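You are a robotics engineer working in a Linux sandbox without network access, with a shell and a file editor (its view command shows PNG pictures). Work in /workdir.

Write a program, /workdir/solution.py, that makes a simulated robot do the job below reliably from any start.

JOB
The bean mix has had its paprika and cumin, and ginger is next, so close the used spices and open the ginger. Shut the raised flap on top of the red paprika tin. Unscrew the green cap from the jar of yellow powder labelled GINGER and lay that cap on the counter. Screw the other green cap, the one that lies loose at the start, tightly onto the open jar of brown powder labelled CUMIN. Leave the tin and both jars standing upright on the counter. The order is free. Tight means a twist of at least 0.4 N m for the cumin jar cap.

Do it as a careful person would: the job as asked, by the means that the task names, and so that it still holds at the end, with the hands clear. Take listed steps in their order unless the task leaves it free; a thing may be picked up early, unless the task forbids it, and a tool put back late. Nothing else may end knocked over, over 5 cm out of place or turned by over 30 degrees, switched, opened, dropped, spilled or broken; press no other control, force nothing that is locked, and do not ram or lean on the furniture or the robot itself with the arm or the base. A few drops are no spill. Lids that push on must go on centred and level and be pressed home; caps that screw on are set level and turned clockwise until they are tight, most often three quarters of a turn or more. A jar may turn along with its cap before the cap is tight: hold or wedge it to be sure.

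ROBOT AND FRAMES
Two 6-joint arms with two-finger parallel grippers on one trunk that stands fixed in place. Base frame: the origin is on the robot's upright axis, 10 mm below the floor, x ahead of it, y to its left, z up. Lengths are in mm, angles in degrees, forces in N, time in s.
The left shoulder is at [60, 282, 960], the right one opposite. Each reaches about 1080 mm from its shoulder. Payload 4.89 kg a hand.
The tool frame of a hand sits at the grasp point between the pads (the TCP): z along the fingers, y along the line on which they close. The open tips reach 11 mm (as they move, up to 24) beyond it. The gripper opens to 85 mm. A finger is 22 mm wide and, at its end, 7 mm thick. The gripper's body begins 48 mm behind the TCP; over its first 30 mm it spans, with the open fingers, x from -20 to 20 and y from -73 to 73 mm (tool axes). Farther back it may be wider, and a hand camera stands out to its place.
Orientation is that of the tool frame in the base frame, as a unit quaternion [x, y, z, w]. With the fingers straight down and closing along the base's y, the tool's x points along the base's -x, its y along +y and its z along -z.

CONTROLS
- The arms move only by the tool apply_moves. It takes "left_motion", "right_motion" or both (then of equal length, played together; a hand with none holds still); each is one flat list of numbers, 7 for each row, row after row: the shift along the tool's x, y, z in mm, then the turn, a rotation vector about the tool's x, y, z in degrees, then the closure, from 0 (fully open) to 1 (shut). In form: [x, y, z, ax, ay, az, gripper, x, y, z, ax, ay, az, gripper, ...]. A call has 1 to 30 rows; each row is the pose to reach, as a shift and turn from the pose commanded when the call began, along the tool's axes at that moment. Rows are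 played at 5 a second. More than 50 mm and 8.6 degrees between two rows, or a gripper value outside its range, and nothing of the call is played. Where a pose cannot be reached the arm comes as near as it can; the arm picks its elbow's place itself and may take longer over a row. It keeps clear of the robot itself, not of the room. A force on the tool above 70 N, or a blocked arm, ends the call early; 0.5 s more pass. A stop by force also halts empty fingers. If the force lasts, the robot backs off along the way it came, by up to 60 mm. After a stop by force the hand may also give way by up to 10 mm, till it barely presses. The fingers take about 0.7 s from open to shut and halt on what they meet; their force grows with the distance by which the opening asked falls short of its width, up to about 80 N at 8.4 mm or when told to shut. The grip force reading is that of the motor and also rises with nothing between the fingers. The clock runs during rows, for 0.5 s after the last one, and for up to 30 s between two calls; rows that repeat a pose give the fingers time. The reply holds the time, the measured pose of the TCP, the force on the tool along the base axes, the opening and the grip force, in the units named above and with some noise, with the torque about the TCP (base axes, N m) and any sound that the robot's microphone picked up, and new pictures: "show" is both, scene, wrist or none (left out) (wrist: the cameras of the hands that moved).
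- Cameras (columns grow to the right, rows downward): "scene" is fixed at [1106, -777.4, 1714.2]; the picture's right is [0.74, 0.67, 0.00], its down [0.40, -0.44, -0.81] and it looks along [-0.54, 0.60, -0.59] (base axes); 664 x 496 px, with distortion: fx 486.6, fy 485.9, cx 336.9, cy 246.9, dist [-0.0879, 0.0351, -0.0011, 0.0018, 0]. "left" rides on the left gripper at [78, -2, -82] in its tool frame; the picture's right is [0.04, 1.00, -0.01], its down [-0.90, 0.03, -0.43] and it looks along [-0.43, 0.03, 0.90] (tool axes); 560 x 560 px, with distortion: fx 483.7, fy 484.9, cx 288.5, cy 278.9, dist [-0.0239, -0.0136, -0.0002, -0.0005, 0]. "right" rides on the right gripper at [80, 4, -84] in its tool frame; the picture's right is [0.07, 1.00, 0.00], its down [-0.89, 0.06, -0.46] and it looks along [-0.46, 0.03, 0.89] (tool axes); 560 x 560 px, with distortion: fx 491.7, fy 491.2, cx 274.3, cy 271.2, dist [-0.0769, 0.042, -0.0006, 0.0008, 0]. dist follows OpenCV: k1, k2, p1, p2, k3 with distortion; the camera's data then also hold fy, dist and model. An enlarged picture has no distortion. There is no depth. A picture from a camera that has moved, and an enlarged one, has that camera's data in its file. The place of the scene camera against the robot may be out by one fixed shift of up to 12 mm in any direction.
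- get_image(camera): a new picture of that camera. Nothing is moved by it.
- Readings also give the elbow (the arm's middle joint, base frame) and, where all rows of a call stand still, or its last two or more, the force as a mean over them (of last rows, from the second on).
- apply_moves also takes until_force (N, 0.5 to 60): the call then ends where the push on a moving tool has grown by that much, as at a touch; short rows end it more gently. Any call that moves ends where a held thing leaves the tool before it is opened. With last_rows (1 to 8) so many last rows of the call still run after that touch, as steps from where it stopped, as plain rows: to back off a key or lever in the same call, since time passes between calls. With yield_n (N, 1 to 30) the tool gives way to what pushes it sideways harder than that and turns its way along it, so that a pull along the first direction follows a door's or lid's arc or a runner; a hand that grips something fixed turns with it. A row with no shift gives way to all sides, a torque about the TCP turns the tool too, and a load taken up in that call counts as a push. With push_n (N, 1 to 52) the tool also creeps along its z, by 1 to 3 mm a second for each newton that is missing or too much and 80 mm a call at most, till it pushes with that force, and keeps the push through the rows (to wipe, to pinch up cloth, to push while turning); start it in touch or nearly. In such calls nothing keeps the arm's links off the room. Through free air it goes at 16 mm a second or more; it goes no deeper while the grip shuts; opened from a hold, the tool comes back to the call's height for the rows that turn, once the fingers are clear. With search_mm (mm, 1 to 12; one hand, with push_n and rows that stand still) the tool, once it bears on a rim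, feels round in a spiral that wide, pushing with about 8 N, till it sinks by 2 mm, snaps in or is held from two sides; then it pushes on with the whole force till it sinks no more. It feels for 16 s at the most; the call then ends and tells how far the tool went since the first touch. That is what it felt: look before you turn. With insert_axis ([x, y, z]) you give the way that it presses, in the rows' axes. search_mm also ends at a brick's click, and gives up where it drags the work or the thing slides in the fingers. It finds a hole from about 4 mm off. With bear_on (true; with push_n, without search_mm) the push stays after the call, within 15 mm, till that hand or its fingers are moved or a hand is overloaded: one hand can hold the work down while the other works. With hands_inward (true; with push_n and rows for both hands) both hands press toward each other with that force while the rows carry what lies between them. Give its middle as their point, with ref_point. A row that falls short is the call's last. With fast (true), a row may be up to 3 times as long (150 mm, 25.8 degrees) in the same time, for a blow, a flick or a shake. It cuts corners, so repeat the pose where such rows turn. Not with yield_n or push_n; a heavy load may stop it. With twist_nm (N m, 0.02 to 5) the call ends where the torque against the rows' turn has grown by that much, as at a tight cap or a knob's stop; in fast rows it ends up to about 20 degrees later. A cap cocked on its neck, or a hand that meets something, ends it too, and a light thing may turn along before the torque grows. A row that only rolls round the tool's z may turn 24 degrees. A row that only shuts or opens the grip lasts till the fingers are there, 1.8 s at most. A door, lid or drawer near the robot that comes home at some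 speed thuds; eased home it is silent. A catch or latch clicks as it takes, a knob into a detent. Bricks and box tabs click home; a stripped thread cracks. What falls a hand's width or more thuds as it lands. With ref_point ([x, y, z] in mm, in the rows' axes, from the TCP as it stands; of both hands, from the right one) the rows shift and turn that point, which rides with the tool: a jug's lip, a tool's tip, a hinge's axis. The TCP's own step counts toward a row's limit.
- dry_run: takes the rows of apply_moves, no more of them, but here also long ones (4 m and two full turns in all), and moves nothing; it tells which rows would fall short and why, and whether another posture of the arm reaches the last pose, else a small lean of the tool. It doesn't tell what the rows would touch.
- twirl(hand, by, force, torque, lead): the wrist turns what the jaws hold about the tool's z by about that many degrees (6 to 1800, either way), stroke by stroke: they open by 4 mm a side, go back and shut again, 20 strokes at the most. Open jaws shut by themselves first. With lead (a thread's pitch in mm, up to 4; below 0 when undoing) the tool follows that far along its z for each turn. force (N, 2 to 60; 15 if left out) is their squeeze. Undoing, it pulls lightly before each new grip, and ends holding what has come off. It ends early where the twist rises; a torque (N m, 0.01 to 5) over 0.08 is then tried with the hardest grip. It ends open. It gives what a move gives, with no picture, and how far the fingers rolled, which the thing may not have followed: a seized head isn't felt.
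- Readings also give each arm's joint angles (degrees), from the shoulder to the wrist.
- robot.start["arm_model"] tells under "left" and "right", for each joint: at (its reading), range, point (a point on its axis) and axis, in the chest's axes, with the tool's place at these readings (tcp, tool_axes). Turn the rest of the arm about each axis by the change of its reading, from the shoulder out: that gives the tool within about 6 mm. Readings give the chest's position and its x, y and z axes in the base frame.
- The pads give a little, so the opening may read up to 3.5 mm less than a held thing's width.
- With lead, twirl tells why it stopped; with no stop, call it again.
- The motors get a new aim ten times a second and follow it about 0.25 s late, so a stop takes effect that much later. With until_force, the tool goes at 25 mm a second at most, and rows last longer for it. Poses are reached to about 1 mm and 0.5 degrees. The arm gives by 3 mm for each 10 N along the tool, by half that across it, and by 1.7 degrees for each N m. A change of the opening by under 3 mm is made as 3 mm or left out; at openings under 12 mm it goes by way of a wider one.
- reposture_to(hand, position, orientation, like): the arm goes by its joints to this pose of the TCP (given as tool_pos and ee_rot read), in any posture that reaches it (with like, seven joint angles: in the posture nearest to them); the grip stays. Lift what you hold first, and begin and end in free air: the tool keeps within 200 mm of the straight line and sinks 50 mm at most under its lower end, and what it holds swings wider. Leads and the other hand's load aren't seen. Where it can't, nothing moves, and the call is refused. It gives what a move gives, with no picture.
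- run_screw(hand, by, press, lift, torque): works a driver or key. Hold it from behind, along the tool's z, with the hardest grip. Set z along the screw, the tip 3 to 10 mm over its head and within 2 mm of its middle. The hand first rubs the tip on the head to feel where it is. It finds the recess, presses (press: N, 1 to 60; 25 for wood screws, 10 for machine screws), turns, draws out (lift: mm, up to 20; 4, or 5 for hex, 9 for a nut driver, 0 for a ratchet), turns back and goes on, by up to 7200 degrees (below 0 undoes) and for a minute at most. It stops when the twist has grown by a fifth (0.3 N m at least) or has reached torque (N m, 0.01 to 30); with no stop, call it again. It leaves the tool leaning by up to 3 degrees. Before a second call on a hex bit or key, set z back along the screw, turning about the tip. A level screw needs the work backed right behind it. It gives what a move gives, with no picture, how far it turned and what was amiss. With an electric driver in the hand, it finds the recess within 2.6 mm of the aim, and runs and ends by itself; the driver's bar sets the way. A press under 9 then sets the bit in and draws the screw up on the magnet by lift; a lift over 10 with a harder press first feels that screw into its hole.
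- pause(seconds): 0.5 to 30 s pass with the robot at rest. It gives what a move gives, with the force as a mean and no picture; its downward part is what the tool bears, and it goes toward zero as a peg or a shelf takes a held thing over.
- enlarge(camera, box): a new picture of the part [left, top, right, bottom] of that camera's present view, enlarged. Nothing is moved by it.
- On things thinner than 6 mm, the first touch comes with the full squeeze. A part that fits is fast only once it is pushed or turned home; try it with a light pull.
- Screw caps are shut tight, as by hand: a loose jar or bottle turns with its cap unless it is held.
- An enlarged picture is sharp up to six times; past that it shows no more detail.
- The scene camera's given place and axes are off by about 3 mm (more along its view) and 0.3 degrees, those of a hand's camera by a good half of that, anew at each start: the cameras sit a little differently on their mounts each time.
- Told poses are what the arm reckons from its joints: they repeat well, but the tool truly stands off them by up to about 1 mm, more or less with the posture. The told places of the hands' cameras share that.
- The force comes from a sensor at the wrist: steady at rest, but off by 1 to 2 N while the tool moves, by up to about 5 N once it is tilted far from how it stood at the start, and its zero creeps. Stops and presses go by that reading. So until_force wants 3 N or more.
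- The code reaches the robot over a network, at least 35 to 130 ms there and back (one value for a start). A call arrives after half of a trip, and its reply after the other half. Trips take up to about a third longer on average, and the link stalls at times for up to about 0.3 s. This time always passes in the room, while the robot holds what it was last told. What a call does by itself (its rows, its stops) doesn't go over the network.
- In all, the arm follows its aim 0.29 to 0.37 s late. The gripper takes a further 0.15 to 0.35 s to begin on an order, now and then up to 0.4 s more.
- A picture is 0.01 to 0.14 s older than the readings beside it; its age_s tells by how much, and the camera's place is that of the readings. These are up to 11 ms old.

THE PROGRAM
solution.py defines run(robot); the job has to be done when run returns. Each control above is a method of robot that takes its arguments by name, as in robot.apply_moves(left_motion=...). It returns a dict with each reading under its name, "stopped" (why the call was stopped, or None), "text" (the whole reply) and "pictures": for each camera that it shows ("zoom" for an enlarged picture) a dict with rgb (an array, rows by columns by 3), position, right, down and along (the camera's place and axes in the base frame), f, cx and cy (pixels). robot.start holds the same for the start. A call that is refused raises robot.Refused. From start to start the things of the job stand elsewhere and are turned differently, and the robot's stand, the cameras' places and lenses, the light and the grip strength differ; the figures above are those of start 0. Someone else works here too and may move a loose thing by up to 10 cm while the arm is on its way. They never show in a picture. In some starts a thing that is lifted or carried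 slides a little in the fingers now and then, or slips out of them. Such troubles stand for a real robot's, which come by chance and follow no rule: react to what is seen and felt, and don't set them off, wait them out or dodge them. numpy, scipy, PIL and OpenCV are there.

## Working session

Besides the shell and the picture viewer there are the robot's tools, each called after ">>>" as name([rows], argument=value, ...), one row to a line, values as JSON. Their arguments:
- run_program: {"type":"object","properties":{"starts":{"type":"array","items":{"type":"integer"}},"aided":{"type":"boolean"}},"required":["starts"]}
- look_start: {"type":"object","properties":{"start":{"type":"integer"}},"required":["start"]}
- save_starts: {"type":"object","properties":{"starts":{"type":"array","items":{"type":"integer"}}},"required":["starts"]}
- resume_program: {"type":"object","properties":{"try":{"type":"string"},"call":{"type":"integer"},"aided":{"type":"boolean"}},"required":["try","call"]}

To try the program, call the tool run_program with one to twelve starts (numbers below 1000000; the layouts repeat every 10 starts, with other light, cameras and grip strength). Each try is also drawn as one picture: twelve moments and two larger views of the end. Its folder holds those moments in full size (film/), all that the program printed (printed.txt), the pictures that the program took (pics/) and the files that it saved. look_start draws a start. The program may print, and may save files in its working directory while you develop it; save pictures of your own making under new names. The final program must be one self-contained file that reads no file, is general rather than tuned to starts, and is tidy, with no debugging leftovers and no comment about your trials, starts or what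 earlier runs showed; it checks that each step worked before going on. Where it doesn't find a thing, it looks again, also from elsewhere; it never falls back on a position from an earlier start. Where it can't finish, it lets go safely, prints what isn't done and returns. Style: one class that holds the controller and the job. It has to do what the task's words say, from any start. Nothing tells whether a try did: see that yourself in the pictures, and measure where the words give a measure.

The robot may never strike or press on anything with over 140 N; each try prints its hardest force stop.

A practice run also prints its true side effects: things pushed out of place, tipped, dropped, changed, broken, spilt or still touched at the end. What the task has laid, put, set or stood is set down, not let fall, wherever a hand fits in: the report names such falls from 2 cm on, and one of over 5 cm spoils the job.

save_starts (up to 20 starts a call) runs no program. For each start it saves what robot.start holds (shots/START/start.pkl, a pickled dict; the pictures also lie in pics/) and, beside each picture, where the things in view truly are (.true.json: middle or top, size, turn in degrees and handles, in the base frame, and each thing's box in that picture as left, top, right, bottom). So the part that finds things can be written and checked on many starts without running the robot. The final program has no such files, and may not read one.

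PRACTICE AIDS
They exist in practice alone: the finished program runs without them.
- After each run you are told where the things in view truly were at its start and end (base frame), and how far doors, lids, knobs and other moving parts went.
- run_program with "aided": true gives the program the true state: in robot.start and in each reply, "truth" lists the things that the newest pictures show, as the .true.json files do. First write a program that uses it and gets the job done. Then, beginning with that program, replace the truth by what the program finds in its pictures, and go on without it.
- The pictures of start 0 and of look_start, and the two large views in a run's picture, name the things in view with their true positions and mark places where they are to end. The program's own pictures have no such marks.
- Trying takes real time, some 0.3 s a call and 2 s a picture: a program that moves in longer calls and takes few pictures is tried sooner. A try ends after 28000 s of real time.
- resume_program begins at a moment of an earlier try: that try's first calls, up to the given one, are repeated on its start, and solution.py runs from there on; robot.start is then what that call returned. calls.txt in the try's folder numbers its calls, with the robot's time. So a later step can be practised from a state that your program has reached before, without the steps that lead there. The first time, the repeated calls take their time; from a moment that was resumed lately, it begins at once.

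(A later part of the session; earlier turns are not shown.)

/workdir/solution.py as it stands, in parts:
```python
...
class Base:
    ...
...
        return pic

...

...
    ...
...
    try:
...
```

View /workdir/dev/z.png

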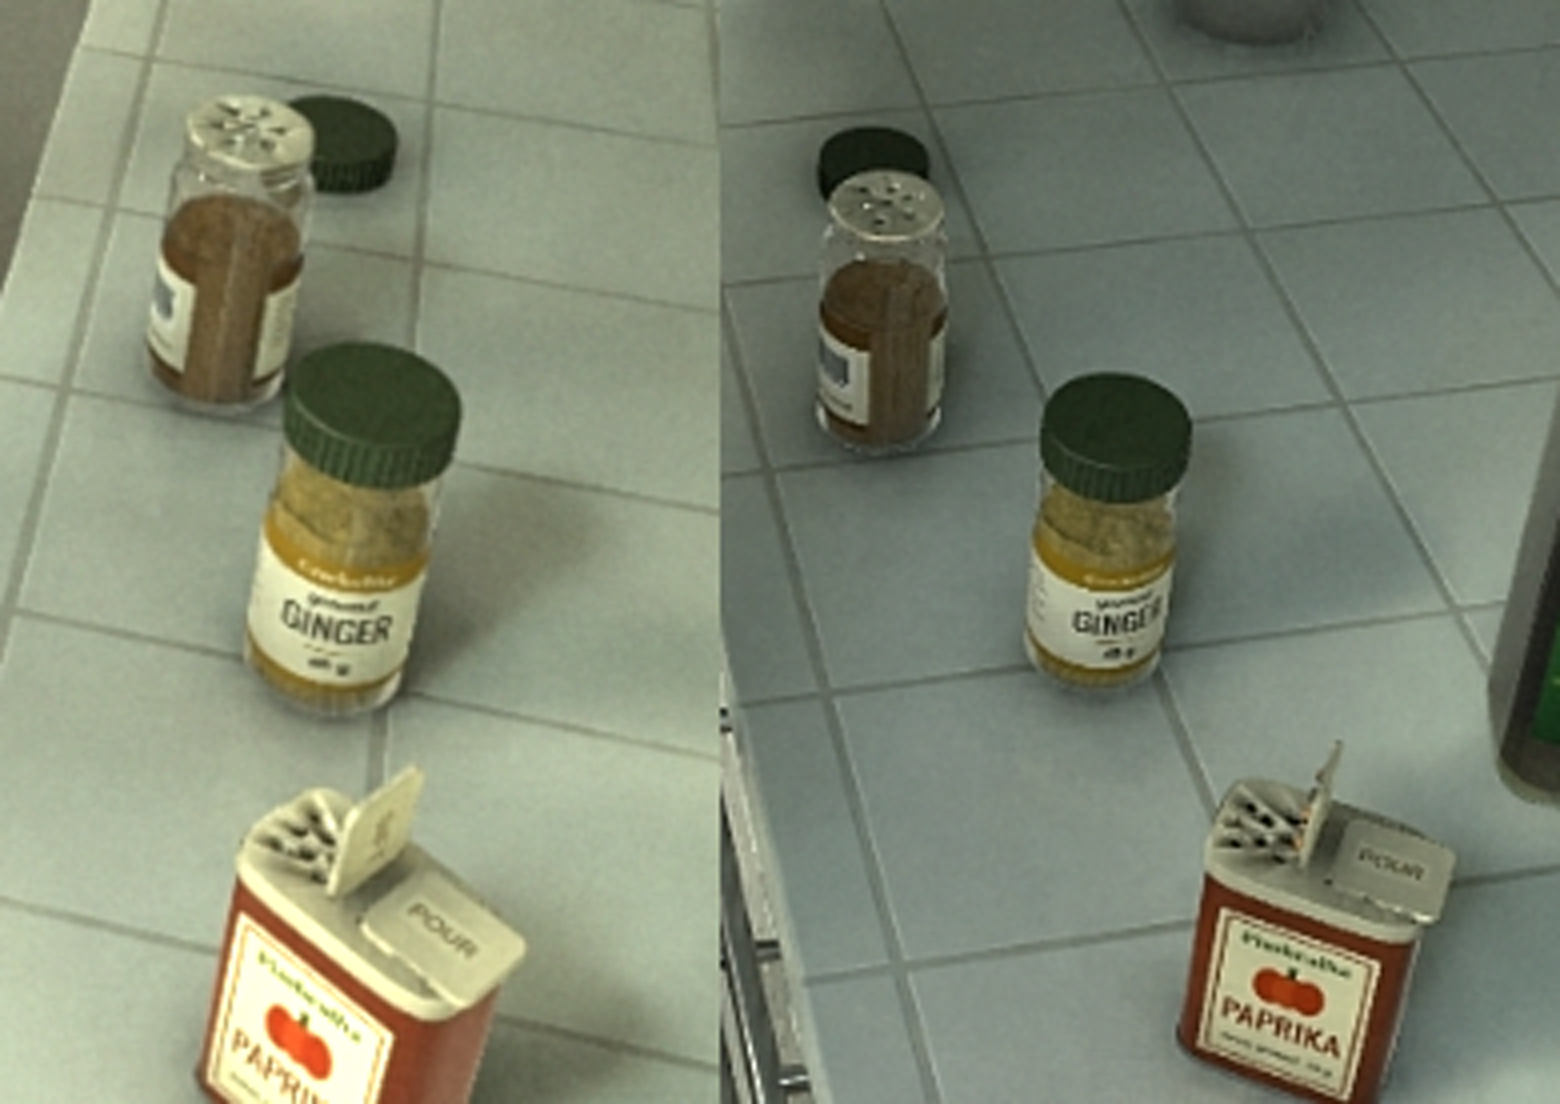

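```bash
cd /workdir; cat > dev/base.py <<'EOF'
import pickle, os, sys, time
import cv2
import numpy as np
from scipy.spatial.transform import Rotation

UP = np.array([0.0, 0.0, 1.0])
HANDS = ("left", "right")

def unit(v):
    v = np.asarray(v, float)
    return v / np.linalg.norm(v, axis=-1, keepdims=True)

def heading(deg):
    a = np.radians(deg)
    return np.array([np.cos(a), np.sin(a), 0.0])

def tool_axes(azimuth, pitch, roll=0.0):
    """fingers toward azimuth, pitch below level; roll 0: camera on top / far side"""
    p = np.radians(pitch)
    z = heading(azimuth) * np.cos(p) - UP * np.sin(p)
    x = heading(azimuth) * np.sin(p) + UP * np.cos(p)
    return np.column_stack([x, np.cross(z, x), z]) @ Rotation.from_euler("z", roll, degrees=True).as_matrix()

def ik(hand, p, R, flip=1):
    m = np.array([1, 1 if hand == "left" else -1, 1.0])
    z, x = R[:, 2] * m, R[:, 0] * m
    d = np.asarray(p) * m - 242.1 * z - [60, 420, 960]
    psi = np.arctan2(d[1], d[0]) + np.arcsin(134.2 / np.hypot(d[0], d[1]))
    f = np.array([np.cos(psi), np.sin(psi), 0]); n = np.array([-f[1], f[0], 0])
    a5 = flip * unit(np.cross(z, n))
    q5 = flip * np.arccos(-z @ n)
    e = d - 100 * a5
    u, v = e @ f, e[2]
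    c = (u * u + v * v - 425 ** 2 - 392 ** 2) / (2 * 425 * 392)
    if abs(c) > 1: return None
    q3 = np.arccos(c)
    q2 = np.arctan2(u, v) - np.arctan2(392 * np.sin(q3), 425 + 392 * c)
    q4 = q2 + q3 - np.arctan2(-a5[2], a5 @ f)
    q6 = np.arctan2(np.cross(a5, x) @ z, -a5 @ x)
    q = np.degrees([-psi, q2, 0, q3, q4, q5, q6])
    q[4] = (q[4] + 76) % 360 - 76
    return q

class Base:
    def __init__(self, robot):
        self.robot = robot
        self.now = robot.start
        self.grip = {h: float(np.clip(1 - self.now[h + "_grip_width"] / 85, 0, 1)) for h in HANDS}
        self.shots = []
        self.truth = {}
        self.note(robot.start)

    def note(self, r):
        if "left_tool_pos" in r: self.now = r
        t = r.get("truth")
        if t:
            for x in (t if isinstance(t, list) else t.get("things", [])):
                self.truth[x["name"]] = x
        return r

    def pose(self, h):
        return np.array(self.now[h + "_tool_pos"], float), Rotation.from_quat(self.now[h + "_ee_rot"]).as_matrix()

    def brief(self, tag, hands=HANDS):
        r = self.now
        for h in hands:
            print(tag, h[0], "t", r["time_s"], r[h + "_tool_pos"], "F", r[h + "_contact_force"], "T", r[h + "_torque"], "w", r[h + "_grip_width"], r[h + "_grip_force"], "q", r[h + "_joint angles"], "stop", r["stopped"], {k: v for k, v in r.items() if "sound" in k})

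    def go(self, goals, step=40, turn=8, **kw):
        """goals: hand -> (p, R)"""
        for it in range(8):
            n = 1; rel = {}
            for h, (p, R) in goals.items():
                p0, R0 = self.pose(h)
                s = R0.T @ (np.asarray(p) - p0); w = Rotation.from_matrix(R0.T @ R).as_rotvec(degrees=True)
                rel[h] = (s, w)
                n = max(n, int(np.ceil(np.linalg.norm(s) / step)), int(np.ceil(np.linalg.norm(w) / turn)))
            args = {h + "_motion": [float(v) for k in range(1, min(n, 30) + 1) for v in (*(s * k / n), *(w * k / n), self.grip[h])] for h, (s, w) in rel.items()}
            r = self.note(self.robot.apply_moves(**args, **kw))
            if n <= 30 or r["stopped"]: return r

    def rows(self, h, rows, **kw):
        flat = []
        for row in rows:
            row = list(row) + [0] * (6 - len(row))
            if len(row) == 7: self.grip[h] = row[6]
            flat += [float(v) for v in row[:6]] + [float(self.grip[h])]
        return self.note(self.robot.apply_moves(**{h + "_motion": flat}, **kw))

    def jaws(self, h, width):
        return self.rows(h, [[0, 0, 0, 0, 0, 0, float(np.clip(1 - width / 85, 0, 1))]] * 2)

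    def snap(self, cam, box=None, tag=""):
        r = self.robot.get_image(camera=cam) if box is None else self.robot.enlarge(camera=cam, box=[int(v) for v in box])
        self.note(r)
        pic = dict(list(r["pictures"].values())[0])
        pic.update(cam=cam, tag=tag, read={k: v for k, v in self.now.items() if k not in ("pictures", "text", "arm_model")}, truth=r.get("truth"))
        self.shots.append(pic)
        return pic

    def save(self):
        pickle.dump(self.shots, open("shots.pkl", "wb"))

def project(pic, P):
    d = np.asarray(P, float) - pic["position"]
    z = d @ pic["along"]
    x, y = d @ pic["right"] / z, d @ pic["down"] / z
    k1, k2, p1, p2, k3 = pic.get("dist", np.zeros(5))
    r2 = x * x + y * y
    g = 1 + r2 * (k1 + r2 * (k2 + r2 * k3))
    return np.stack([pic["cx"] + pic["f"] * (x * g + 2 * p1 * x * y + p2 * (r2 + 2 * x * x)), pic["cy"] + pic.get("fy", pic["f"]) * (y * g + p1 * (r2 + 2 * y * y) + 2 * p2 * x * y)], -1)
EOF
cat > dev/e1.py <<'EOF'

def run(robot):
    b = Base(robot)
    print(robot.start.get("truth"))
    sc = robot.start["pictures"]["scene"]
    h = "right"
    # the tool seen square-on by the scene camera
    view = unit(np.array([560, -60, 1230.]) - sc["position"])
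    z = unit(-UP + view * (view @ UP))
    P = np.array([560, -60, 1230.]) + 70 * z
    for name, x, widths in (("side", np.cross(view, z), (85,)), ("front", -view, (85, 62, 46, 0))):
        R = np.column_stack([x, np.cross(z, x), z])
        print("ik", ik(h, P, R))
        r = b.go({h: (P, R), "left": ([450, 520, 1250], b.pose("left")[1])})
        print(r["text"]); print([k for k in r])
        for w in widths:
            b.jaws(h, w); b.brief(name, [h])
            c = project(sc, P - 80 * z)
            pic = b.snap("scene", [max(0, c[0] - 110), max(0, c[1] - 110), c[0] + 110, c[1] + 110], f"{name}{w}")
            print({k: (v if k != "rgb" else v.shape) for k, v in pic.items() if k not in ("read", "truth")})
            b.snap(h, None, f"hand{w}")
    b.jaws(h, 85)
    R = tool_axes(35, 15); P = [640, -100, 1100]
    q = ik(h, P, R, -1); print("ik", q)
    try:
        r = b.note(robot.reposture_to(hand=h, position=P, orientation=list(Rotation.from_matrix(R).as_quat()), like=[float(v) for v in q]))
        print(r["text"])
    except robot.Refused as e:
        print("refused", e)
    b.snap("scene"); b.snap(h)
    b.save()
EOF
cat dev/base.py dev/e1.py > solution.py
```

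```text
(no output)
```

>>> run_program(starts=[5], aided=true)

```text
start 5: the program ran to its end; ended at 23 s after 21 calls; force stops 0; side effects: none; picture: runs/002_start5/film.png
truly, at the start (base frame, mm): paprika tin sift flap middle [920.0, -138.0, 1002.0], turned to 70.0 degrees (shut 0.0, open 105.0); ginger jar middle [960.0, 11.0, 951.0], turned 11.0 degrees; cumin jar middle [939.0, 92.0, 951.0], turned 49.0 degrees
truly, at the end (base frame, mm): paprika tin sift flap middle [920.0, -138.0, 1002.0], turned to 70.0 degrees (shut 0.0, open 105.0); ginger jar middle [960.0, 11.0, 951.0], turned 11.0 degrees; cumin jar middle [939.0, 92.0, 951.0], turned 49.0 degrees; paprika tin pour flap middle [939.0, -157.0, 988.0], turned to -0.0 degrees (shut 0.0, open 105.0); paprika tin middle [926.0, -144.0, 944.0], turned -46.0 degrees; ginger jar cap middle [960.0, 11.0, 997.0], turned 11.0 degrees
truly, parts that move: paprika tin sift flap turns from 0 (shut) to 105 (open) degrees: 70 at the start, 70 to 70 on the way, 70 at the end; paprika tin pour flap turns from 0 (shut) to 105 (open) degrees: -0 at the start, -0 to -0 on the way, -0 at the end
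2, -1.5] T [0.08, 0.06, -0.01] w 85.3 0.2 q [30.3, 20.1, 0.0, 64.3, 76.1, 115.9, -70.8] stop None {}
{'position': array([ 697.4, -639. , 1532.4]), 'right': array([0.9988, 0.0497, 0.    ]), 'down': array([ 0.0273, -0.5488, -0.8355]), 'along': array([-0.0415,  0.8345, -0.5495]), 'f': 1299.7, 'cx': 551.5, 'cy': 408.3, 'age_s': 0.028, 'rgb': (498, 664, 3), 'cam': 'scene', 'tag': 'front85'}
front r t 11.7 [567.4, -91.1, 1167.2] F [0.5, -0.5, -1.6] T [-0.01, 0.05, -0.01] w 62.1 0.0 q [30.2, 20.4, 0.0, 63.8, 75.5, 115.7, -70.9] stop None {}
{'position': array([ 697.4, -639. , 1532.4]), 'right': array([0.9988, 0.0497, 0.    ]), 'down': array([ 0.0273, -0.5488, -0.8355]), 'along': array([-0.0415,  0.8345, -0.5495]), 'f': 1299.7, 'cx': 551.5, 'cy': 408.3, 'age_s': 0.038, 'rgb': (498, 664, 3), 'cam': 'scene', 'tag': 'front62'}
front r t 13.5 [567.4, -91.2, 1167.2] F [0.4, -0.2, -1.3] T [-0.02, 0.03, -0.01] w 46.4 0.1 q [30.2, 20.4, 0.0, 63.8, 75.5, 115.7, -70.9] stop None {}
{'position': array([ 697.4, -639. , 1532.4]), 'right': array([0.9988, 0.0497, 0.    ]), 'down': array([ 0.0273, -0.5488, -0.8355]), 'along': array([-0.0415,  0.8345, -0.5495]), 'f': 1299.7, 'cx': 551.5, 'cy': 408.3, 'age_s': 0.028, 'rgb': (498, 664, 3), 'cam': 'scene', 'tag': 'front46'}
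front r t 15.4 [567.4, -91.2, 1167.2] F [0.6, -0.5, -1.3] T [0.01, 0.07, -0.02] w 0.0 67.5 q [30.2, 20.4, 0.0, 63.8, 75.5, 115.7, -70.9] stop None {}
{'position': array([ 697.4, -639. , 1532.4]), 'right': array([0.9988, 0.0497, 0.    ]), 'down': array([ 0.0273, -0.5488, -0.8355]), 'along': array([-0.0415,  0.8345, -0.5495]), 'f': 1299.7, 'cx': 551.5, 'cy': 408.3, 'age_s': 0.018, 'rgb': (498, 664, 3), 'cam': 'scene', 'tag': 'front0'}
ik [  7.41277806   8.85669091   0.          99.20733149   1.24285244
 -63.42821652  -7.70160549]
time_s: 22.3
left_tool_pos: [450.5, 520.1, 1250.4]
left_ee_rot: [0.002, 1.0, -0.001, 0.0]
left_contact_force: [-0.5, 0.0, -0.4]
left_torque: [-0.01, -0.08, 0.02]
left_grip_width: 85.3
left_grip_force: 0.1
left_joint angles: [-33.8, -12.7, 0.0, 85.2, 72.4, 89.9, -34.0]
left_elbow: [-14.1, 362.1, 1374.9]
right_tool_pos: [640.2, -100.2, 1100.2]
right_ee_rot: [0.757, 0.24, 0.58, -0.183]
right_contact_force: [-1.2, -0.6, 2.9]
right_torque: [-0.2, 0.29, -0.05]
right_grip_width: 84.8
right_grip_force: 0.1
right_joint angles: [7.4, 8.9, 0.0, 99.1, 1.1, -63.3, -7.8]
right_elbow: [124.0, -405.0, 1380.1]
chest position: [0.1, 0.1, 960.2]
chest axes: [[1.0, 0.0, 0.0], [0.0, 1.0, 0.0], [0.0, 0.0, 1.0]]
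```

```bash
cd /workdir; ls runs/002_start5 runs/002_start5/pics; head -c 3800 runs/002_start5/printed.txt | tail -c 2600; echo; head -5 runs/002_start5/calls.txt | cut -c1-300; cat > dev/grid.py <<'EOF'
import sys; sys.path.insert(0,'dev')
from base import *
S=pickle.load(open('runs/002_start5/shots.pkl','rb'))
out=[]
for s in S:
    if s['cam']!='scene' or not s['tag']: continue
    p=np.array(s['read']['right_tool_pos']);R=Rotation.from_quat(s['read']['right_ee_rot']).as_matrix()
    ax=R[:,0] if 'side' in s['tag'] else R[:,1]
    lim=130 if 'side' in s['tag'] else 80
    u,v=np.meshgrid(np.arange(-lim,lim,1/2.2),np.arange(-220,40,1/2.2))
    P=p+u[...,None]*ax+v[...,None]*R[:,2]
    uv=project(s,P).astype(np.float32)
    im=cv2.remap(s['rgb'],uv[...,0],uv[...,1],cv2.INTER_CUBIC)[...,::-1]
    im=(np.clip(im/120.,0,1)**0.6*255).astype(np.uint8).copy()
    for a in range(-120,130,20):
        cv2.line(im,(int((a+lim)*2.2),0),(int((a+lim)*2.2),999),(0,0,255) if a==0 else (0,160,0),1)
    for a in range(-220,40,20):
        cv2.line(im,(0,int((a+220)*2.2)),(999,int((a+220)*2.2)),(0,0,255) if a==0 else (0,160,0),1)
    out.append(im)
cv2.imwrite('dev/z.png',np.hstack(out))
EOF
python3 dev/grid.py
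```

```text
runs/002_start5:
calls.txt
film
film.png
pics
printed.txt
shots.pkl
solution.py

runs/002_start5/pics:
000_left.json
000_left.png
000_right.json
000_right.png
000_scene.json
000_scene.png
004_zoom.json
004_zoom.png
005_right.json
005_right.png
008_zoom.json
008_zoom.png
009_right.json
009_right.png
012_zoom.json
012_zoom.png
013_right.json
013_right.png
015_zoom.json
015_zoom.png
016_right.json
016_right.png
018_zoom.json
018_zoom.png
019_right.json
019_right.png
023_scene.json
023_scene.png
024_right.json
024_right.png
]
left joints allow a turn about the tool's z of: [140.0, -210.0]
right joints allow a turn about the tool's z of: [150.0, -190.0]
chest position: [0.1, 0.1, 960.2]
chest axes: [[1.0, 0.0, 0.0], [0.0, 1.0, 0.0], [0.0, 0.0, 1.0]]
['stopped', 'text', 'time_s', 'left_tool_pos', 'left_ee_rot', 'left_contact_force', 'left_torque', 'left_grip_width', 'left_grip_force', 'left_joint angles', 'left_elbow', 'right_tool_pos', 'right_ee_rot', 'right_contact_force', 'right_torque', 'right_grip_width', 'right_grip_force', 'right_joint angles', 'right_elbow', "left joints allow a turn about the tool's z of", "right joints allow a turn about the tool's z of", 'chest position', 'chest axes', 'truth', 'pictures']
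side r t 5.1 [567.3, -90.1, 1167.8] F [0.1, -0.9, -1.4] T [0.04, 0.0, 0.01] w 85.3 0.0 q [30.2, 20.3, 0.0, 63.9, 75.8, 115.6, 18.6] stop None {}
{'position': array([ 697.4, -639. , 1532.4]), 'right': array([0.9988, 0.0497, 0.    ]), 'down': array([ 0.0273, -0.5488, -0.8355]), 'along': array([-0.0415,  0.8345, -0.5495]), 'f': 1299.7, 'cx': 551.5, 'cy': 408.3, 'age_s': 0.035, 'rgb': (498, 664, 3), 'cam': 'scene', 'tag': 'side85'}
ik [ 30.204306    20.21649326   0.          64.04642202  75.88124659
 115.69423731 -71.2306174 ]
time_s: 8.5
left_tool_pos: [450.4, 520.1, 1250.5]
left_ee_rot: [0.002, 1.0, -0.001, 0.0]
left_contact_force: [-0.5, -0.5, -0.2]
left_torque: [0.05, -0.08, 0.02]
left_grip_width: 85.3
left_grip_force: 0.1
left_joint angles: [-33.8, -12.7, 0.0, 85.2, 72.4, 89.9, -34.0]
left_elbow: [-14.1, 362.1, 1374.9]
right_tool_pos: [567.4, -91.1, 1167.2]
right_ee_rot: [0.761, -0.605, 0.185, 0.144]
right_contact_force: [0.5, -0.9, -1.2]
right_torque: [0.07, 0.06, -0.02]
right_grip_width: 85.3
right_grip_force: 0.0
right_joint angles: [30.3, 20.1, 0.0, 64.3, 76.1, 115.9, -70.9]
right_elbow: [183.1, -340.0, 1358.9]
left joints allow a turn about the tool's z of: [140.0, -210.0]
right joints allow a turn about the tool's z of: [240.0, -100.0]
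chest position: [0.1, 0.1, 960.2]
chest axes: [[1.0, 0.0, 0.0], [0.0, 1.0, 0.0], [0.0, 0.0, 1.0]]
['stopped', 'text', 'time_s', 'left_tool_pos', 'left_ee_rot', 'left_contact_force', 'left_torque', 'left_grip_width', 'left_grip_force', 'left_joint angles', 'left_elbow', 'right_tool_pos', 'right_ee_rot', 'right_contact_force', 'right_torque', 'right_grip_width', 'right_grip_force', 'right_joint angles', 'right_elbow', "left joints allow a turn about the tool's z of", "right joints allow a turn about the tool's z of", 'chest position', 'chest axes', 'truth', 'pictures']
front r t 9.7 [567.3, -91.2, 1167.2] F [0.6, -1.2, -1.5] T
1 3.0 s apply_moves
2 5.1 s apply_moves
3 5.2 s enlarge
4 5.3 s get_image
5 8.5 s apply_moves
```

View /workdir/dev/z.png

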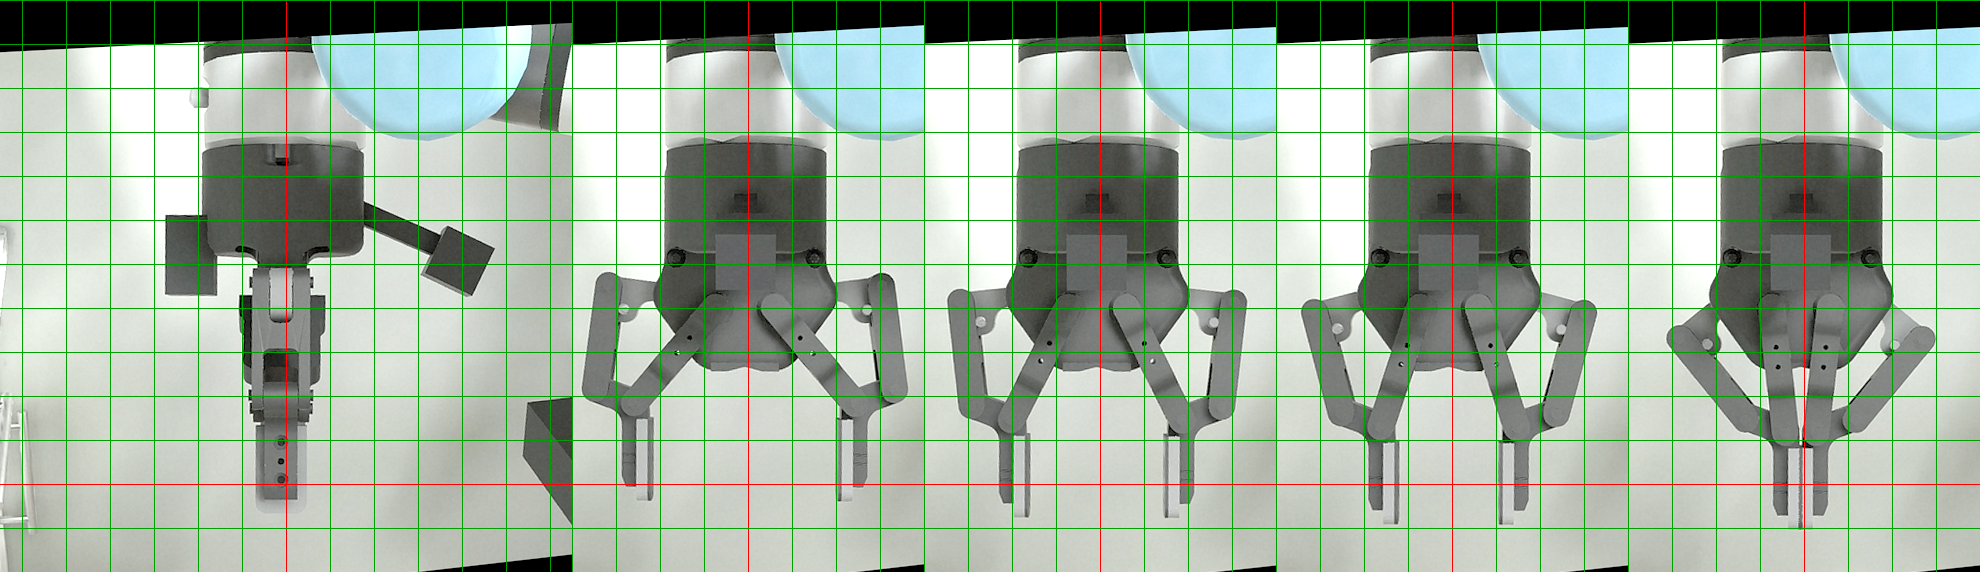

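```bash
cd /workdir; cat >> dev/base.py <<'EOF'

def repost(b, h, P, R, flip):
    q = ik(h, P, R, flip)
    return b.note(b.robot.reposture_to(hand=h, position=[float(v) for v in P], orientation=[float(v) for v in Rotation.from_matrix(R).as_quat()], like=[float(v) for v in q]))

def extra(r):
    return [l for l in r["text"].split("\n") if not l.startswith(("left_", "right_", "chest", "time_s", "left joints", "right joints"))]

def line(b, tag, h):
    r = b.now
    print(tag, h[0], r["time_s"], r[h + "_tool_pos"], "F", r[h + "_contact_force"], "T", r[h + "_torque"], "w", r[h + "_grip_width"], r[h + "_grip_force"], "q6", r[h + "_joint angles"][6], r["stopped"], extra(r))
EOF
cat > dev/e2.py <<'EOF'

def run(robot):
    b = Base(robot)
    g = b.truth["ginger jar"]; z0 = g["foot_top_z"][0]
    J = np.array([*g["centre"][:2], z0])
    R = tool_axes(30, 10); P = J + 50 * UP - 5 * R[:, 2]
    repost(b, "right", P - 120 * heading(30) + 130 * UP, R, -1)
    b.go({"right": (P - 90 * heading(30), R)}); b.snap("right")
    b.go({"right": (P, R)}); b.snap("right"); line(b, "at", "right")
    b.jaws("right", 0); line(b, "hold", "right")
    RL = tool_axes(10, 90)
    PL = J + (104.2 - 13 + 21.6) * UP
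    b.go({"left": (PL + 60 * UP, RL)}); b.snap("left"); line(b, "above", "left")
    b.jaws("left", 60)
    b.go({"left": (PL, RL)}); b.snap("left"); line(b, "at", "left")
    print(robot.dry_run(left_motion=[v for k in range(1, 15) for v in (0, 0, 0, 0, 0, -22.0 * k, b.grip["left"])])["text"])
    b.jaws("left", 0); line(b, "grip", "left"); line(b, "", "right"); b.snap("right"); b.snap("scene")
    for k in range(4):
        b.rows("left", [[0, 0, 0, 0, 0, -3]] * 2); line(b, "turn", "left")
    for k in range(7):
        b.rows("left", [[0, 0, 0, 0, 0, -20], [0, 0, 0, 0, 0, -40]]); line(b, "turn", "left"); line(b, "    ", "right")
    b.snap("right"); b.snap("scene")
    b.jaws("left", 56); line(b, "open", "left")
    r = b.note(robot.twirl(hand="left", by=-720, force=40, lead=-3)); line(b, "twirl", "left")
    b.snap("right"); b.snap("left"); b.snap("scene")
    b.save()
EOF
cat dev/base.py dev/e2.py > solution.py
cat > dev/mont.py <<'EOF'
import sys,glob,cv2,numpy as np
def mont(files,out='/workdir/dev/z.png',cols=4,w=460,gain=True):
    ims=[]
    for f in files:
        a=cv2.imread(f) if isinstance(f,str) else f
        if gain: a=np.clip(a*(230/max(60,np.percentile(a,99))),0,255).astype(np.uint8)
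        s=w/max(a.shape[:2]); a=cv2.resize(a,None,fx=s,fy=s,interpolation=cv2.INTER_AREA if s<1 else cv2.INTER_CUBIC)
        if isinstance(f,str): cv2.putText(a,f.split('/')[-3][:16]+' '+f.split('/')[-1][:-4],(3,14),0,0.45,(0,255,255),1)
        ims.append(a)
    H=max(a.shape[0] for a in ims);W=max(a.shape[1] for a in ims)
    ims=[np.pad(a,((0,H-a.shape[0]),(0,W-a.shape[1]),(0,0))) for a in ims]
    cols=min(cols,len(ims))
    while len(ims)%cols: ims.append(ims[0]*0)
    cv2.imwrite(out,np.vstack([np.hstack(ims[i:i+cols]) for i in range(0,len(ims),cols)]))
if __name__=='__main__':
    mont(sys.argv[3:],cols=int(sys.argv[1]),w=int(sys.argv[2]))
EOF
```

```text
(no output)
```

>>> run_program(starts=[10], aided=true)

```text
start 10: the program ran to its end; ended at 57 s after 33 calls; force stops 0; side effects: ginger jar is still touched; ginger jar/cap is still touched; picture: runs/003_start10/film.png
truly, at the start (base frame, mm): paprika tin sift flap middle [861.0, -205.0, 1010.0], turned to 101.7 degrees (shut 0.0, open 105.0); ginger jar middle [749.0, 74.0, 960.0], turned -167.0 degrees; cumin jar middle [902.0, 216.0, 960.0], turned 154.0 degrees; ginger jar cap middle [749.0, 74.0, 1006.0], turned -167.0 degrees; cumin jar cap middle [802.0, 234.0, 917.0], turned -89.0 degrees; paprika tin pour flap middle [848.0, -220.0, 996.0], turned to -0.0 degrees (shut 0.0, open 105.0); paprika tin middle [860.0, -206.0, 952.0], turned -130.0 degrees
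truly, at the end (base frame, mm): paprika tin sift flap middle [861.0, -205.0, 1010.0], turned to 101.7 degrees (shut 0.0, open 105.0); ginger jar middle [749.0, 74.0, 960.0], turned -167.0 degrees; cumin jar middle [902.0, 216.0, 960.0], turned 154.0 degrees; ginger jar cap middle [749.0, 74.0, 1015.0], turned -45.0 degrees; cumin jar cap middle [802.0, 234.0, 917.0], turned -89.0 degrees; top drawer middle [946.0, -33.0, 788.0], slid to 0.0 (shut 0.0, open 475.0); paprika tin middle [860.0, -206.0, 952.0], turned -130.0 degrees; paprika tin pour flap middle [848.0, -220.0, 996.0], turned to -0.0 degrees (shut 0.0, open 105.0); measuring cup middle [1052.0, 343.0, 935.0], turned 26.0 degrees; second drawer middle [946.0, -33.0, 644.0], slid to 0.0 (shut 0.0, open 475.0); glass mixing bowl middle [1146.0, -2.0, 961.0], turned -114.0 degrees
truly, parts that move: paprika tin sift flap turns from 0 (shut) to 105 (open) degrees: 101.7 at the start, 101.7 to 101.7 on the way, 101.7 at the end; paprika tin pour flap turns from 0 (shut) to 105 (open) degrees: -0 at the start, -0 to -0 on the way, -0 at the end; top drawer slides from 0 (shut) to 475 (open) mm: 0 at the start, 0 to 0 on the way, 0 at the end; second drawer slides from 0 (shut) to 475 (open) mm: 0 at the start, 0 to 0 on the way, 0 at the end
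.8] T [0.05, -0.02, 0.01] w 60.3 0.1 q6 -153.4 None []
every row is in reach
grip l 21.0 [749.7, 74.3, 1022.0] F [-0.2, 0.3, 0.7] T [0.0, 0.0, 0.01] w 46.0 35.9 q6 -153.3 None []
 r 21.0 [744.2, 71.1, 960.2] F [-4.0, -0.3, -5.8] T [0.4, -0.81, -0.27] w 45.2 35.8 q6 -0.8 None []
turn l 22.5 [749.7, 74.3, 1022.0] F [-0.3, 0.2, 0.4] T [0.02, -0.02, -0.07] w 46.0 35.6 q6 -150.4 None []
turn l 23.7 [749.7, 74.4, 1022.0] F [-0.1, 0.1, 0.0] T [0.04, -0.02, -0.05] w 46.0 35.1 q6 -147.5 None []
turn l 24.9 [749.7, 74.4, 1022.1] F [-0.3, 0.2, -0.3] T [0.03, -0.03, -0.06] w 46.0 35.8 q6 -144.5 None []
turn l 26.1 [749.7, 74.4, 1022.1] F [0.1, 0.1, 0.3] T [0.02, 0.01, -0.04] w 46.0 35.3 q6 -141.5 None []
turn l 27.4 [749.4, 74.4, 1022.6] F [-0.5, 2.3, 2.6] T [0.03, -0.03, 0.0] w 46.0 35.3 q6 -101.3 None []
     r 27.4 [744.1, 70.8, 960.4] F [-3.5, -1.5, -5.5] T [0.36, -0.75, -0.29] w 45.2 35.5 q6 -0.8 None []
turn l 28.5 [749.1, 74.4, 1023.0] F [-1.9, 2.1, 3.5] T [0.18, 0.16, 0.0] w 46.0 35.4 q6 -61.5 None []
     r 28.5 [744.3, 70.7, 960.5] F [-2.6, -1.8, -5.7] T [0.33, -0.82, -0.28] w 45.2 35.2 q6 -0.9 None []
turn l 29.8 [748.8, 74.1, 1023.4] F [-3.0, 2.1, 3.2] T [-0.07, 0.23, -0.02] w 46.0 35.2 q6 -21.5 None []
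     r 29.8 [744.5, 70.8, 960.5] F [-1.5, -1.9, -5.5] T [0.36, -0.74, -0.27] w 45.2 36.0 q6 -0.8 None []
turn l 30.9 [748.6, 73.7, 1024.2] F [-3.6, 1.7, 5.4] T [0.03, 0.2, -0.02] w 46.0 35.5 q6 18.7 None []
     r 30.9 [744.5, 70.8, 960.4] F [-1.5, -1.9, -5.6] T [0.37, -0.77, -0.26] w 45.2 35.2 q6 -0.8 None []
turn l 32.2 [748.8, 73.6, 1024.6] F [-2.6, -0.6, 5.0] T [0.06, 0.28, -0.01] w 46.0 35.0 q6 58.3 None []
     r 32.2 [744.5, 71.1, 960.5] F [-1.7, -1.4, -5.6] T [0.34, -0.8, -0.24] w 45.2 35.3 q6 -0.9 None []
turn l 33.4 [749.3, 73.6, 1024.9] F [-3.4, -0.8, 6.7] T [0.02, 0.0, 0.0] w 46.0 35.4 q6 98.3 None []
     r 33.4 [744.4, 71.3, 960.5] F [-1.2, 0.5, -5.5] T [0.42, -0.54, -0.27] w 45.2 35.8 q6 -0.9 None []
turn l 34.7 [749.7, 73.7, 1025.1] F [0.2, 1.3, 5.9] T [0.02, 0.08, -0.03] w 46.0 35.9 q6 138.5 None []
     r 34.7 [744.2, 71.3, 960.5] F [-3.0, 0.1, -5.4] T [0.38, -0.81, -0.24] w 45.2 35.1 q6 -0.8 None []
open l 37.0 [749.6, 73.5, 1025.1] F [-0.1, 0.0, -0.2] T [0.01, -0.01, 0.0] w 55.9 0.0 q6 138.7 None []
twirl l 56.8 [748.9, 74.1, 1031.7] F [-0.4, -0.3, -0.3] T [0.04, -0.05, 0.01] w 46.0 35.1 q6 148.7 it has come off its thread and is still held ['fingers rolled: -190.0', 'strokes: 2', 'stopped: it has come off its thread and is still held']
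```

```bash
cd /workdir; head -5 runs/003_start10/printed.txt; python3 dev/mont.py 4 460 $(ls runs/003_start10/pics/*.png | tail -n +4)
```

```text
at r 7.5 [744.3, 71.4, 960.3] F [-4.0, -0.2, -5.4] T [0.36, -0.76, -0.24] w 85.3 0.0 q6 -0.8 None []
hold r 10.3 [744.2, 71.1, 960.2] F [-3.4, -0.2, -5.4] T [0.37, -0.75, -0.21] w 45.2 35.3 q6 -0.8 None []
above l 15.5 [748.6, 73.7, 1081.7] F [-0.7, 0.0, 0.2] T [-0.01, -0.1, 0.0] w 85.3 0.1 q6 -153.4 None []
at l 18.5 [749.8, 74.3, 1022.1] F [-0.2, -0.3, 0.8] T [0.05, -0.02, 0.01] w 60.3 0.1 q6 -153.4 None []
every row is in reach
```

View /workdir/dev/z.png

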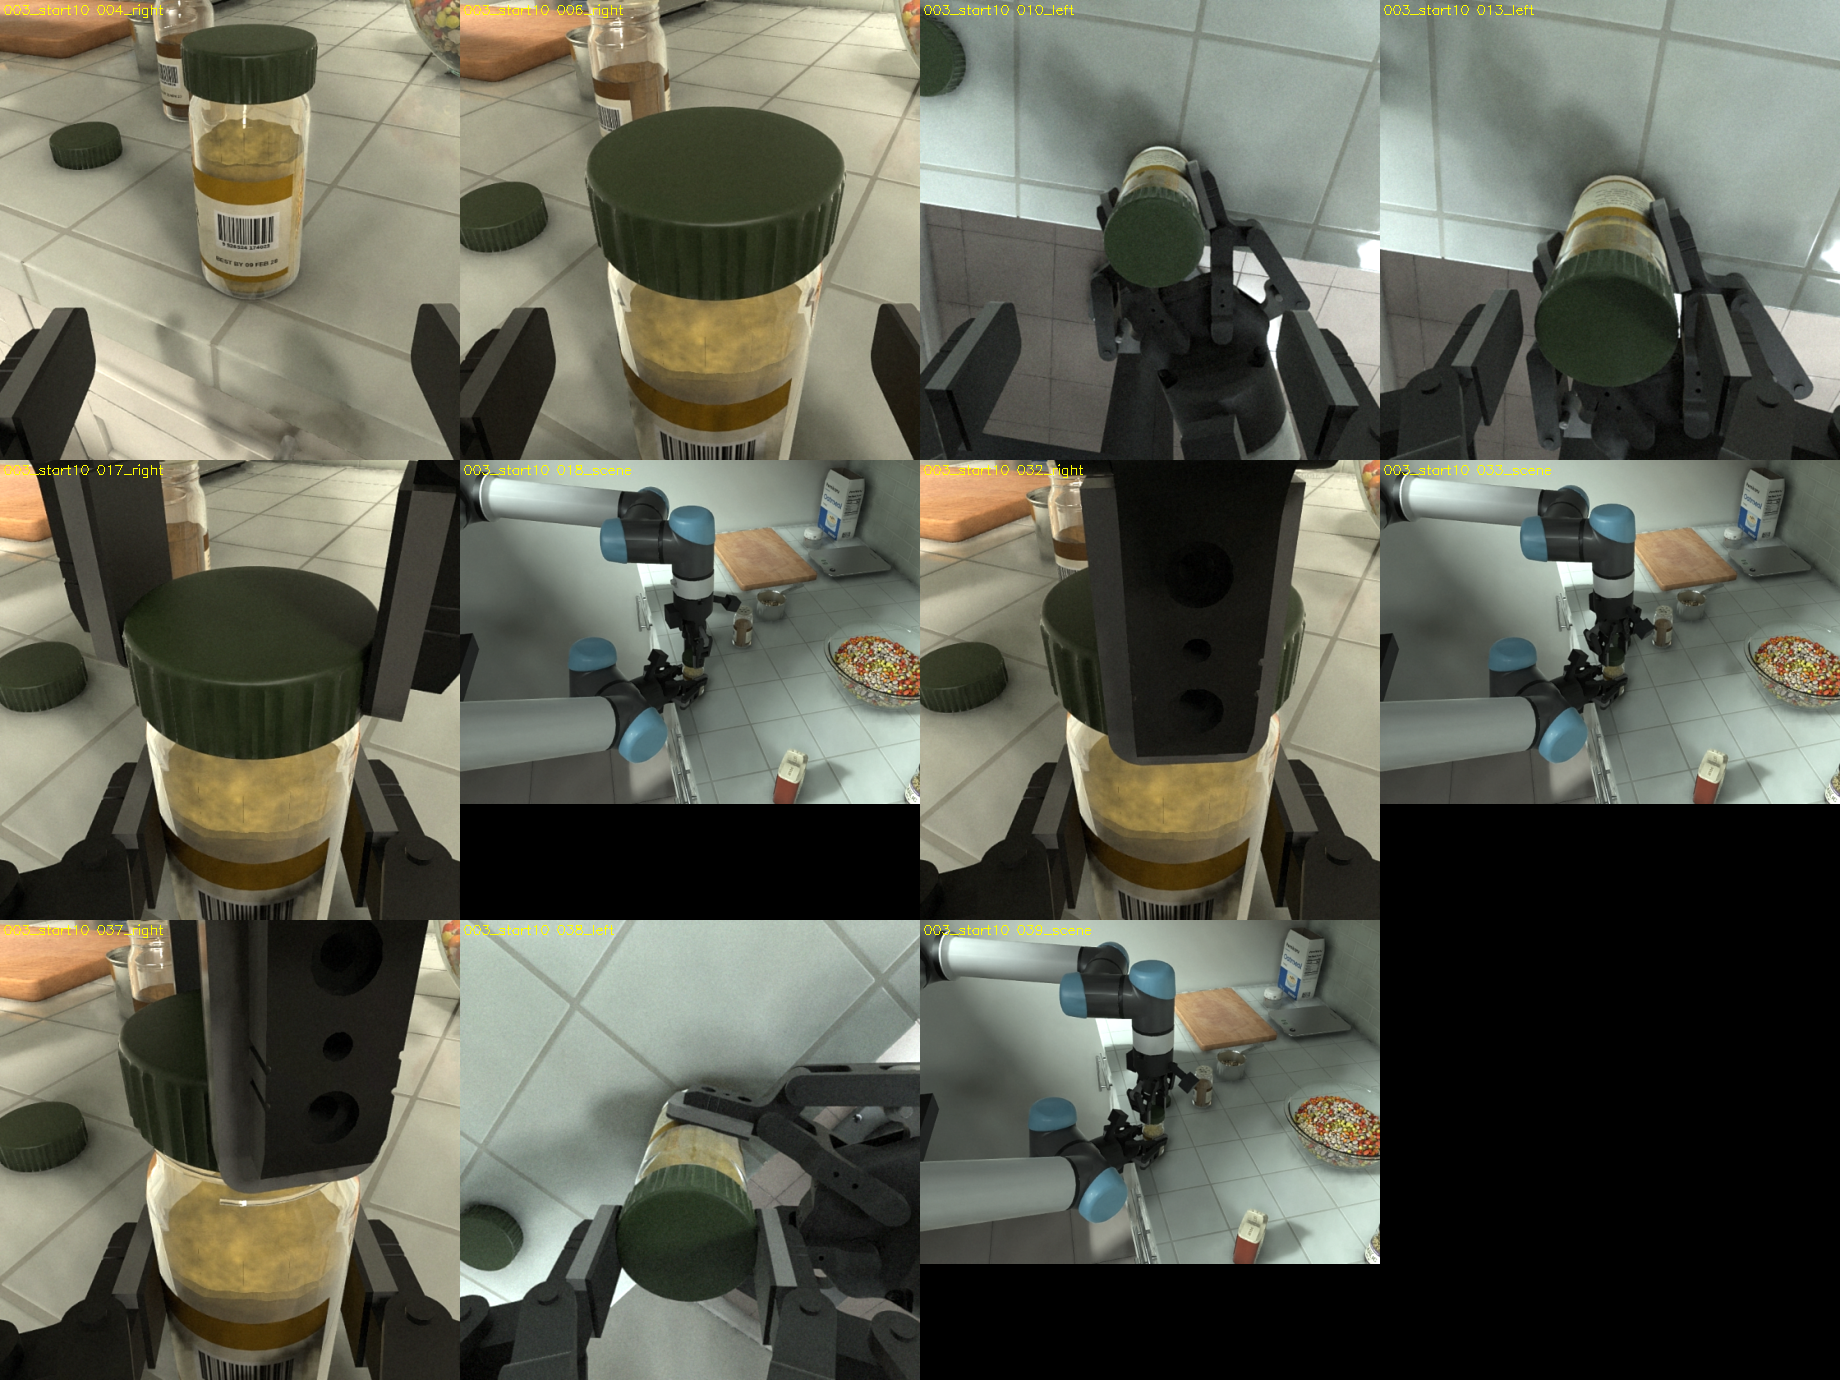

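```bash
cd /workdir; cat > dev/e3.py <<'EOF'

def run(robot):
    b = Base(robot)
    g = b.truth["cumin jar"]; z0 = g["foot_top_z"][0]
    J = np.array([*g["centre"][:2], z0])
    C = np.array([*b.truth["cumin jar cap"]["centre"][:2], z0])
    f = b.truth["paprika tin sift flap"]
    piv = np.array(f["pivot"]); ax = np.array(f["axis"]); s = np.cross(UP, ax)
    print("flap", f, s)
    # flap
    az = np.degrees(np.arctan2(ax[1], ax[0]))
    if ax[0] > 0: az += 180
    R = tool_axes(az, 90)
    def tip(th, r): return piv + r * (np.cos(np.radians(th)) * s + np.sin(np.radians(th)) * UP) - 7 * s + 24 * UP
    b.jaws("right", 0)
    b.go({"right": (tip(125, 27) + 40 * UP, R)}); line(b, "over", "right"); b.snap("right")
    b.go({"right": (tip(125, 27), R)}); line(b, "behind", "right"); b.snap("right")
    for th, r in ((105, 23), (90, 22), (70, 22), (50, 21), (35, 19), (22, 18)):
        b.go({"right": (tip(th, r), R)}, step=3); line(b, f"arc{th}", "right"); b.snap("right"); print(b.truth["paprika tin sift flap"]["now"], b.truth["paprika tin sift flap"]["pivot"])
    for k in range(7):
        b.rows("right", [[0, 0, 1], [0, 0, 2]]); line(b, "press", "right")
        b.snap("right"); print(b.truth["paprika tin sift flap"]["now"], b.truth["paprika tin sift flap"]["pivot"])
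    b.rows("right", [[0, 0, -20], [0, 0, -60]]); b.snap("right"); print(b.truth["paprika tin sift flap"]["now"])
    b.go({"right": ([550, -250, 1150], tool_axes(180, 90))}); b.jaws("right", 85)
    R = tool_axes(30, 10); P = J + 50 * UP - 5 * R[:, 2]
    repost(b, "right", P - 150 * heading(30) + 150 * UP, R, -1)
    b.go({"right": (P - 90 * heading(30), R)}); b.snap("right")
    b.go({"right": (P, R)}); line(b, "at", "right")
    b.jaws("right", 0); line(b, "hold", "right"); b.snap("right")
    RL = tool_axes(215, 90)
    PL = C + (3 + 21.6) * UP
    b.go({"left": ([640, 300, 1150], RL)})
    b.go({"left": (PL + 110 * UP, RL)}); b.snap("left"); b.jaws("left", 62)
    b.go({"left": (PL, RL)}); line(b, "atcap", "left")
    b.jaws("left", 0); line(b, "grip", "left"); b.snap("left")
    b.go({"left": (PL + 115 * UP, RL)})
    PL = J + (101 + 3 + 21.6 + 8) * UP
    b.go({"left": (PL + 5 * UP, RL)})
    RL = tool_axes(325, 90)
    b.go({"left": (PL, RL)}); line(b, "above", "left"); b.snap("right"); b.snap("left")
    b.rows("left", [[0, 0, k] for k in range(1, 22)], until_force=5); line(b, "touch", "left"); b.snap("right"); print(b.truth["cumin jar cap"])
    for st in range(3):
        for k in range(8):
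            r = b.rows("left", [[0, 0, 0.11 * i, 0, 0, 10 * i] for i in range(1, 5)], twist_nm=0.6); line(b, "turn", "left")
            if r["stopped"] or abs(r["left_torque"][2]) > 0.6: break
        b.snap("right"); print(b.truth["cumin jar cap"], b.truth["cumin jar"])
        if r["stopped"] or abs(r["left_torque"][2]) > 0.6: break
        b.jaws("left", 56)
        b.rows("left", [[0, 0, 0, 0, 0, -20 * i] for i in range(1, 17)])
        b.jaws("left", 0)
    for k in range(6):
        if abs(b.now["left_torque"][2]) > 1.0: break
        b.rows("left", [[0, 0, 0, 0, 0, 2]] * 3); line(b, "more", "left")
    b.snap("right"); print(b.truth["cumin jar cap"], b.truth["cumin jar"])
    b.jaws("left", 62); b.rows("left", [[0, 0, -30], [0, 0, -60]])
    b.go({"left": ([600, 400, 1200], b.pose("left")[1])})
    b.go({"right": (P + 8 * UP, R)}); b.go({"right": (P + 8 * UP + [0, -110, 0], R)}); b.go({"right": (P + [0, -110, 0], R)})
    b.jaws("right", 85); b.go({"right": (P + [0, -110, 0] - 100 * heading(30), R)})
    b.save()
EOF
cat dev/base.py dev/e3.py > solution.py
```

```text
(no output)
```

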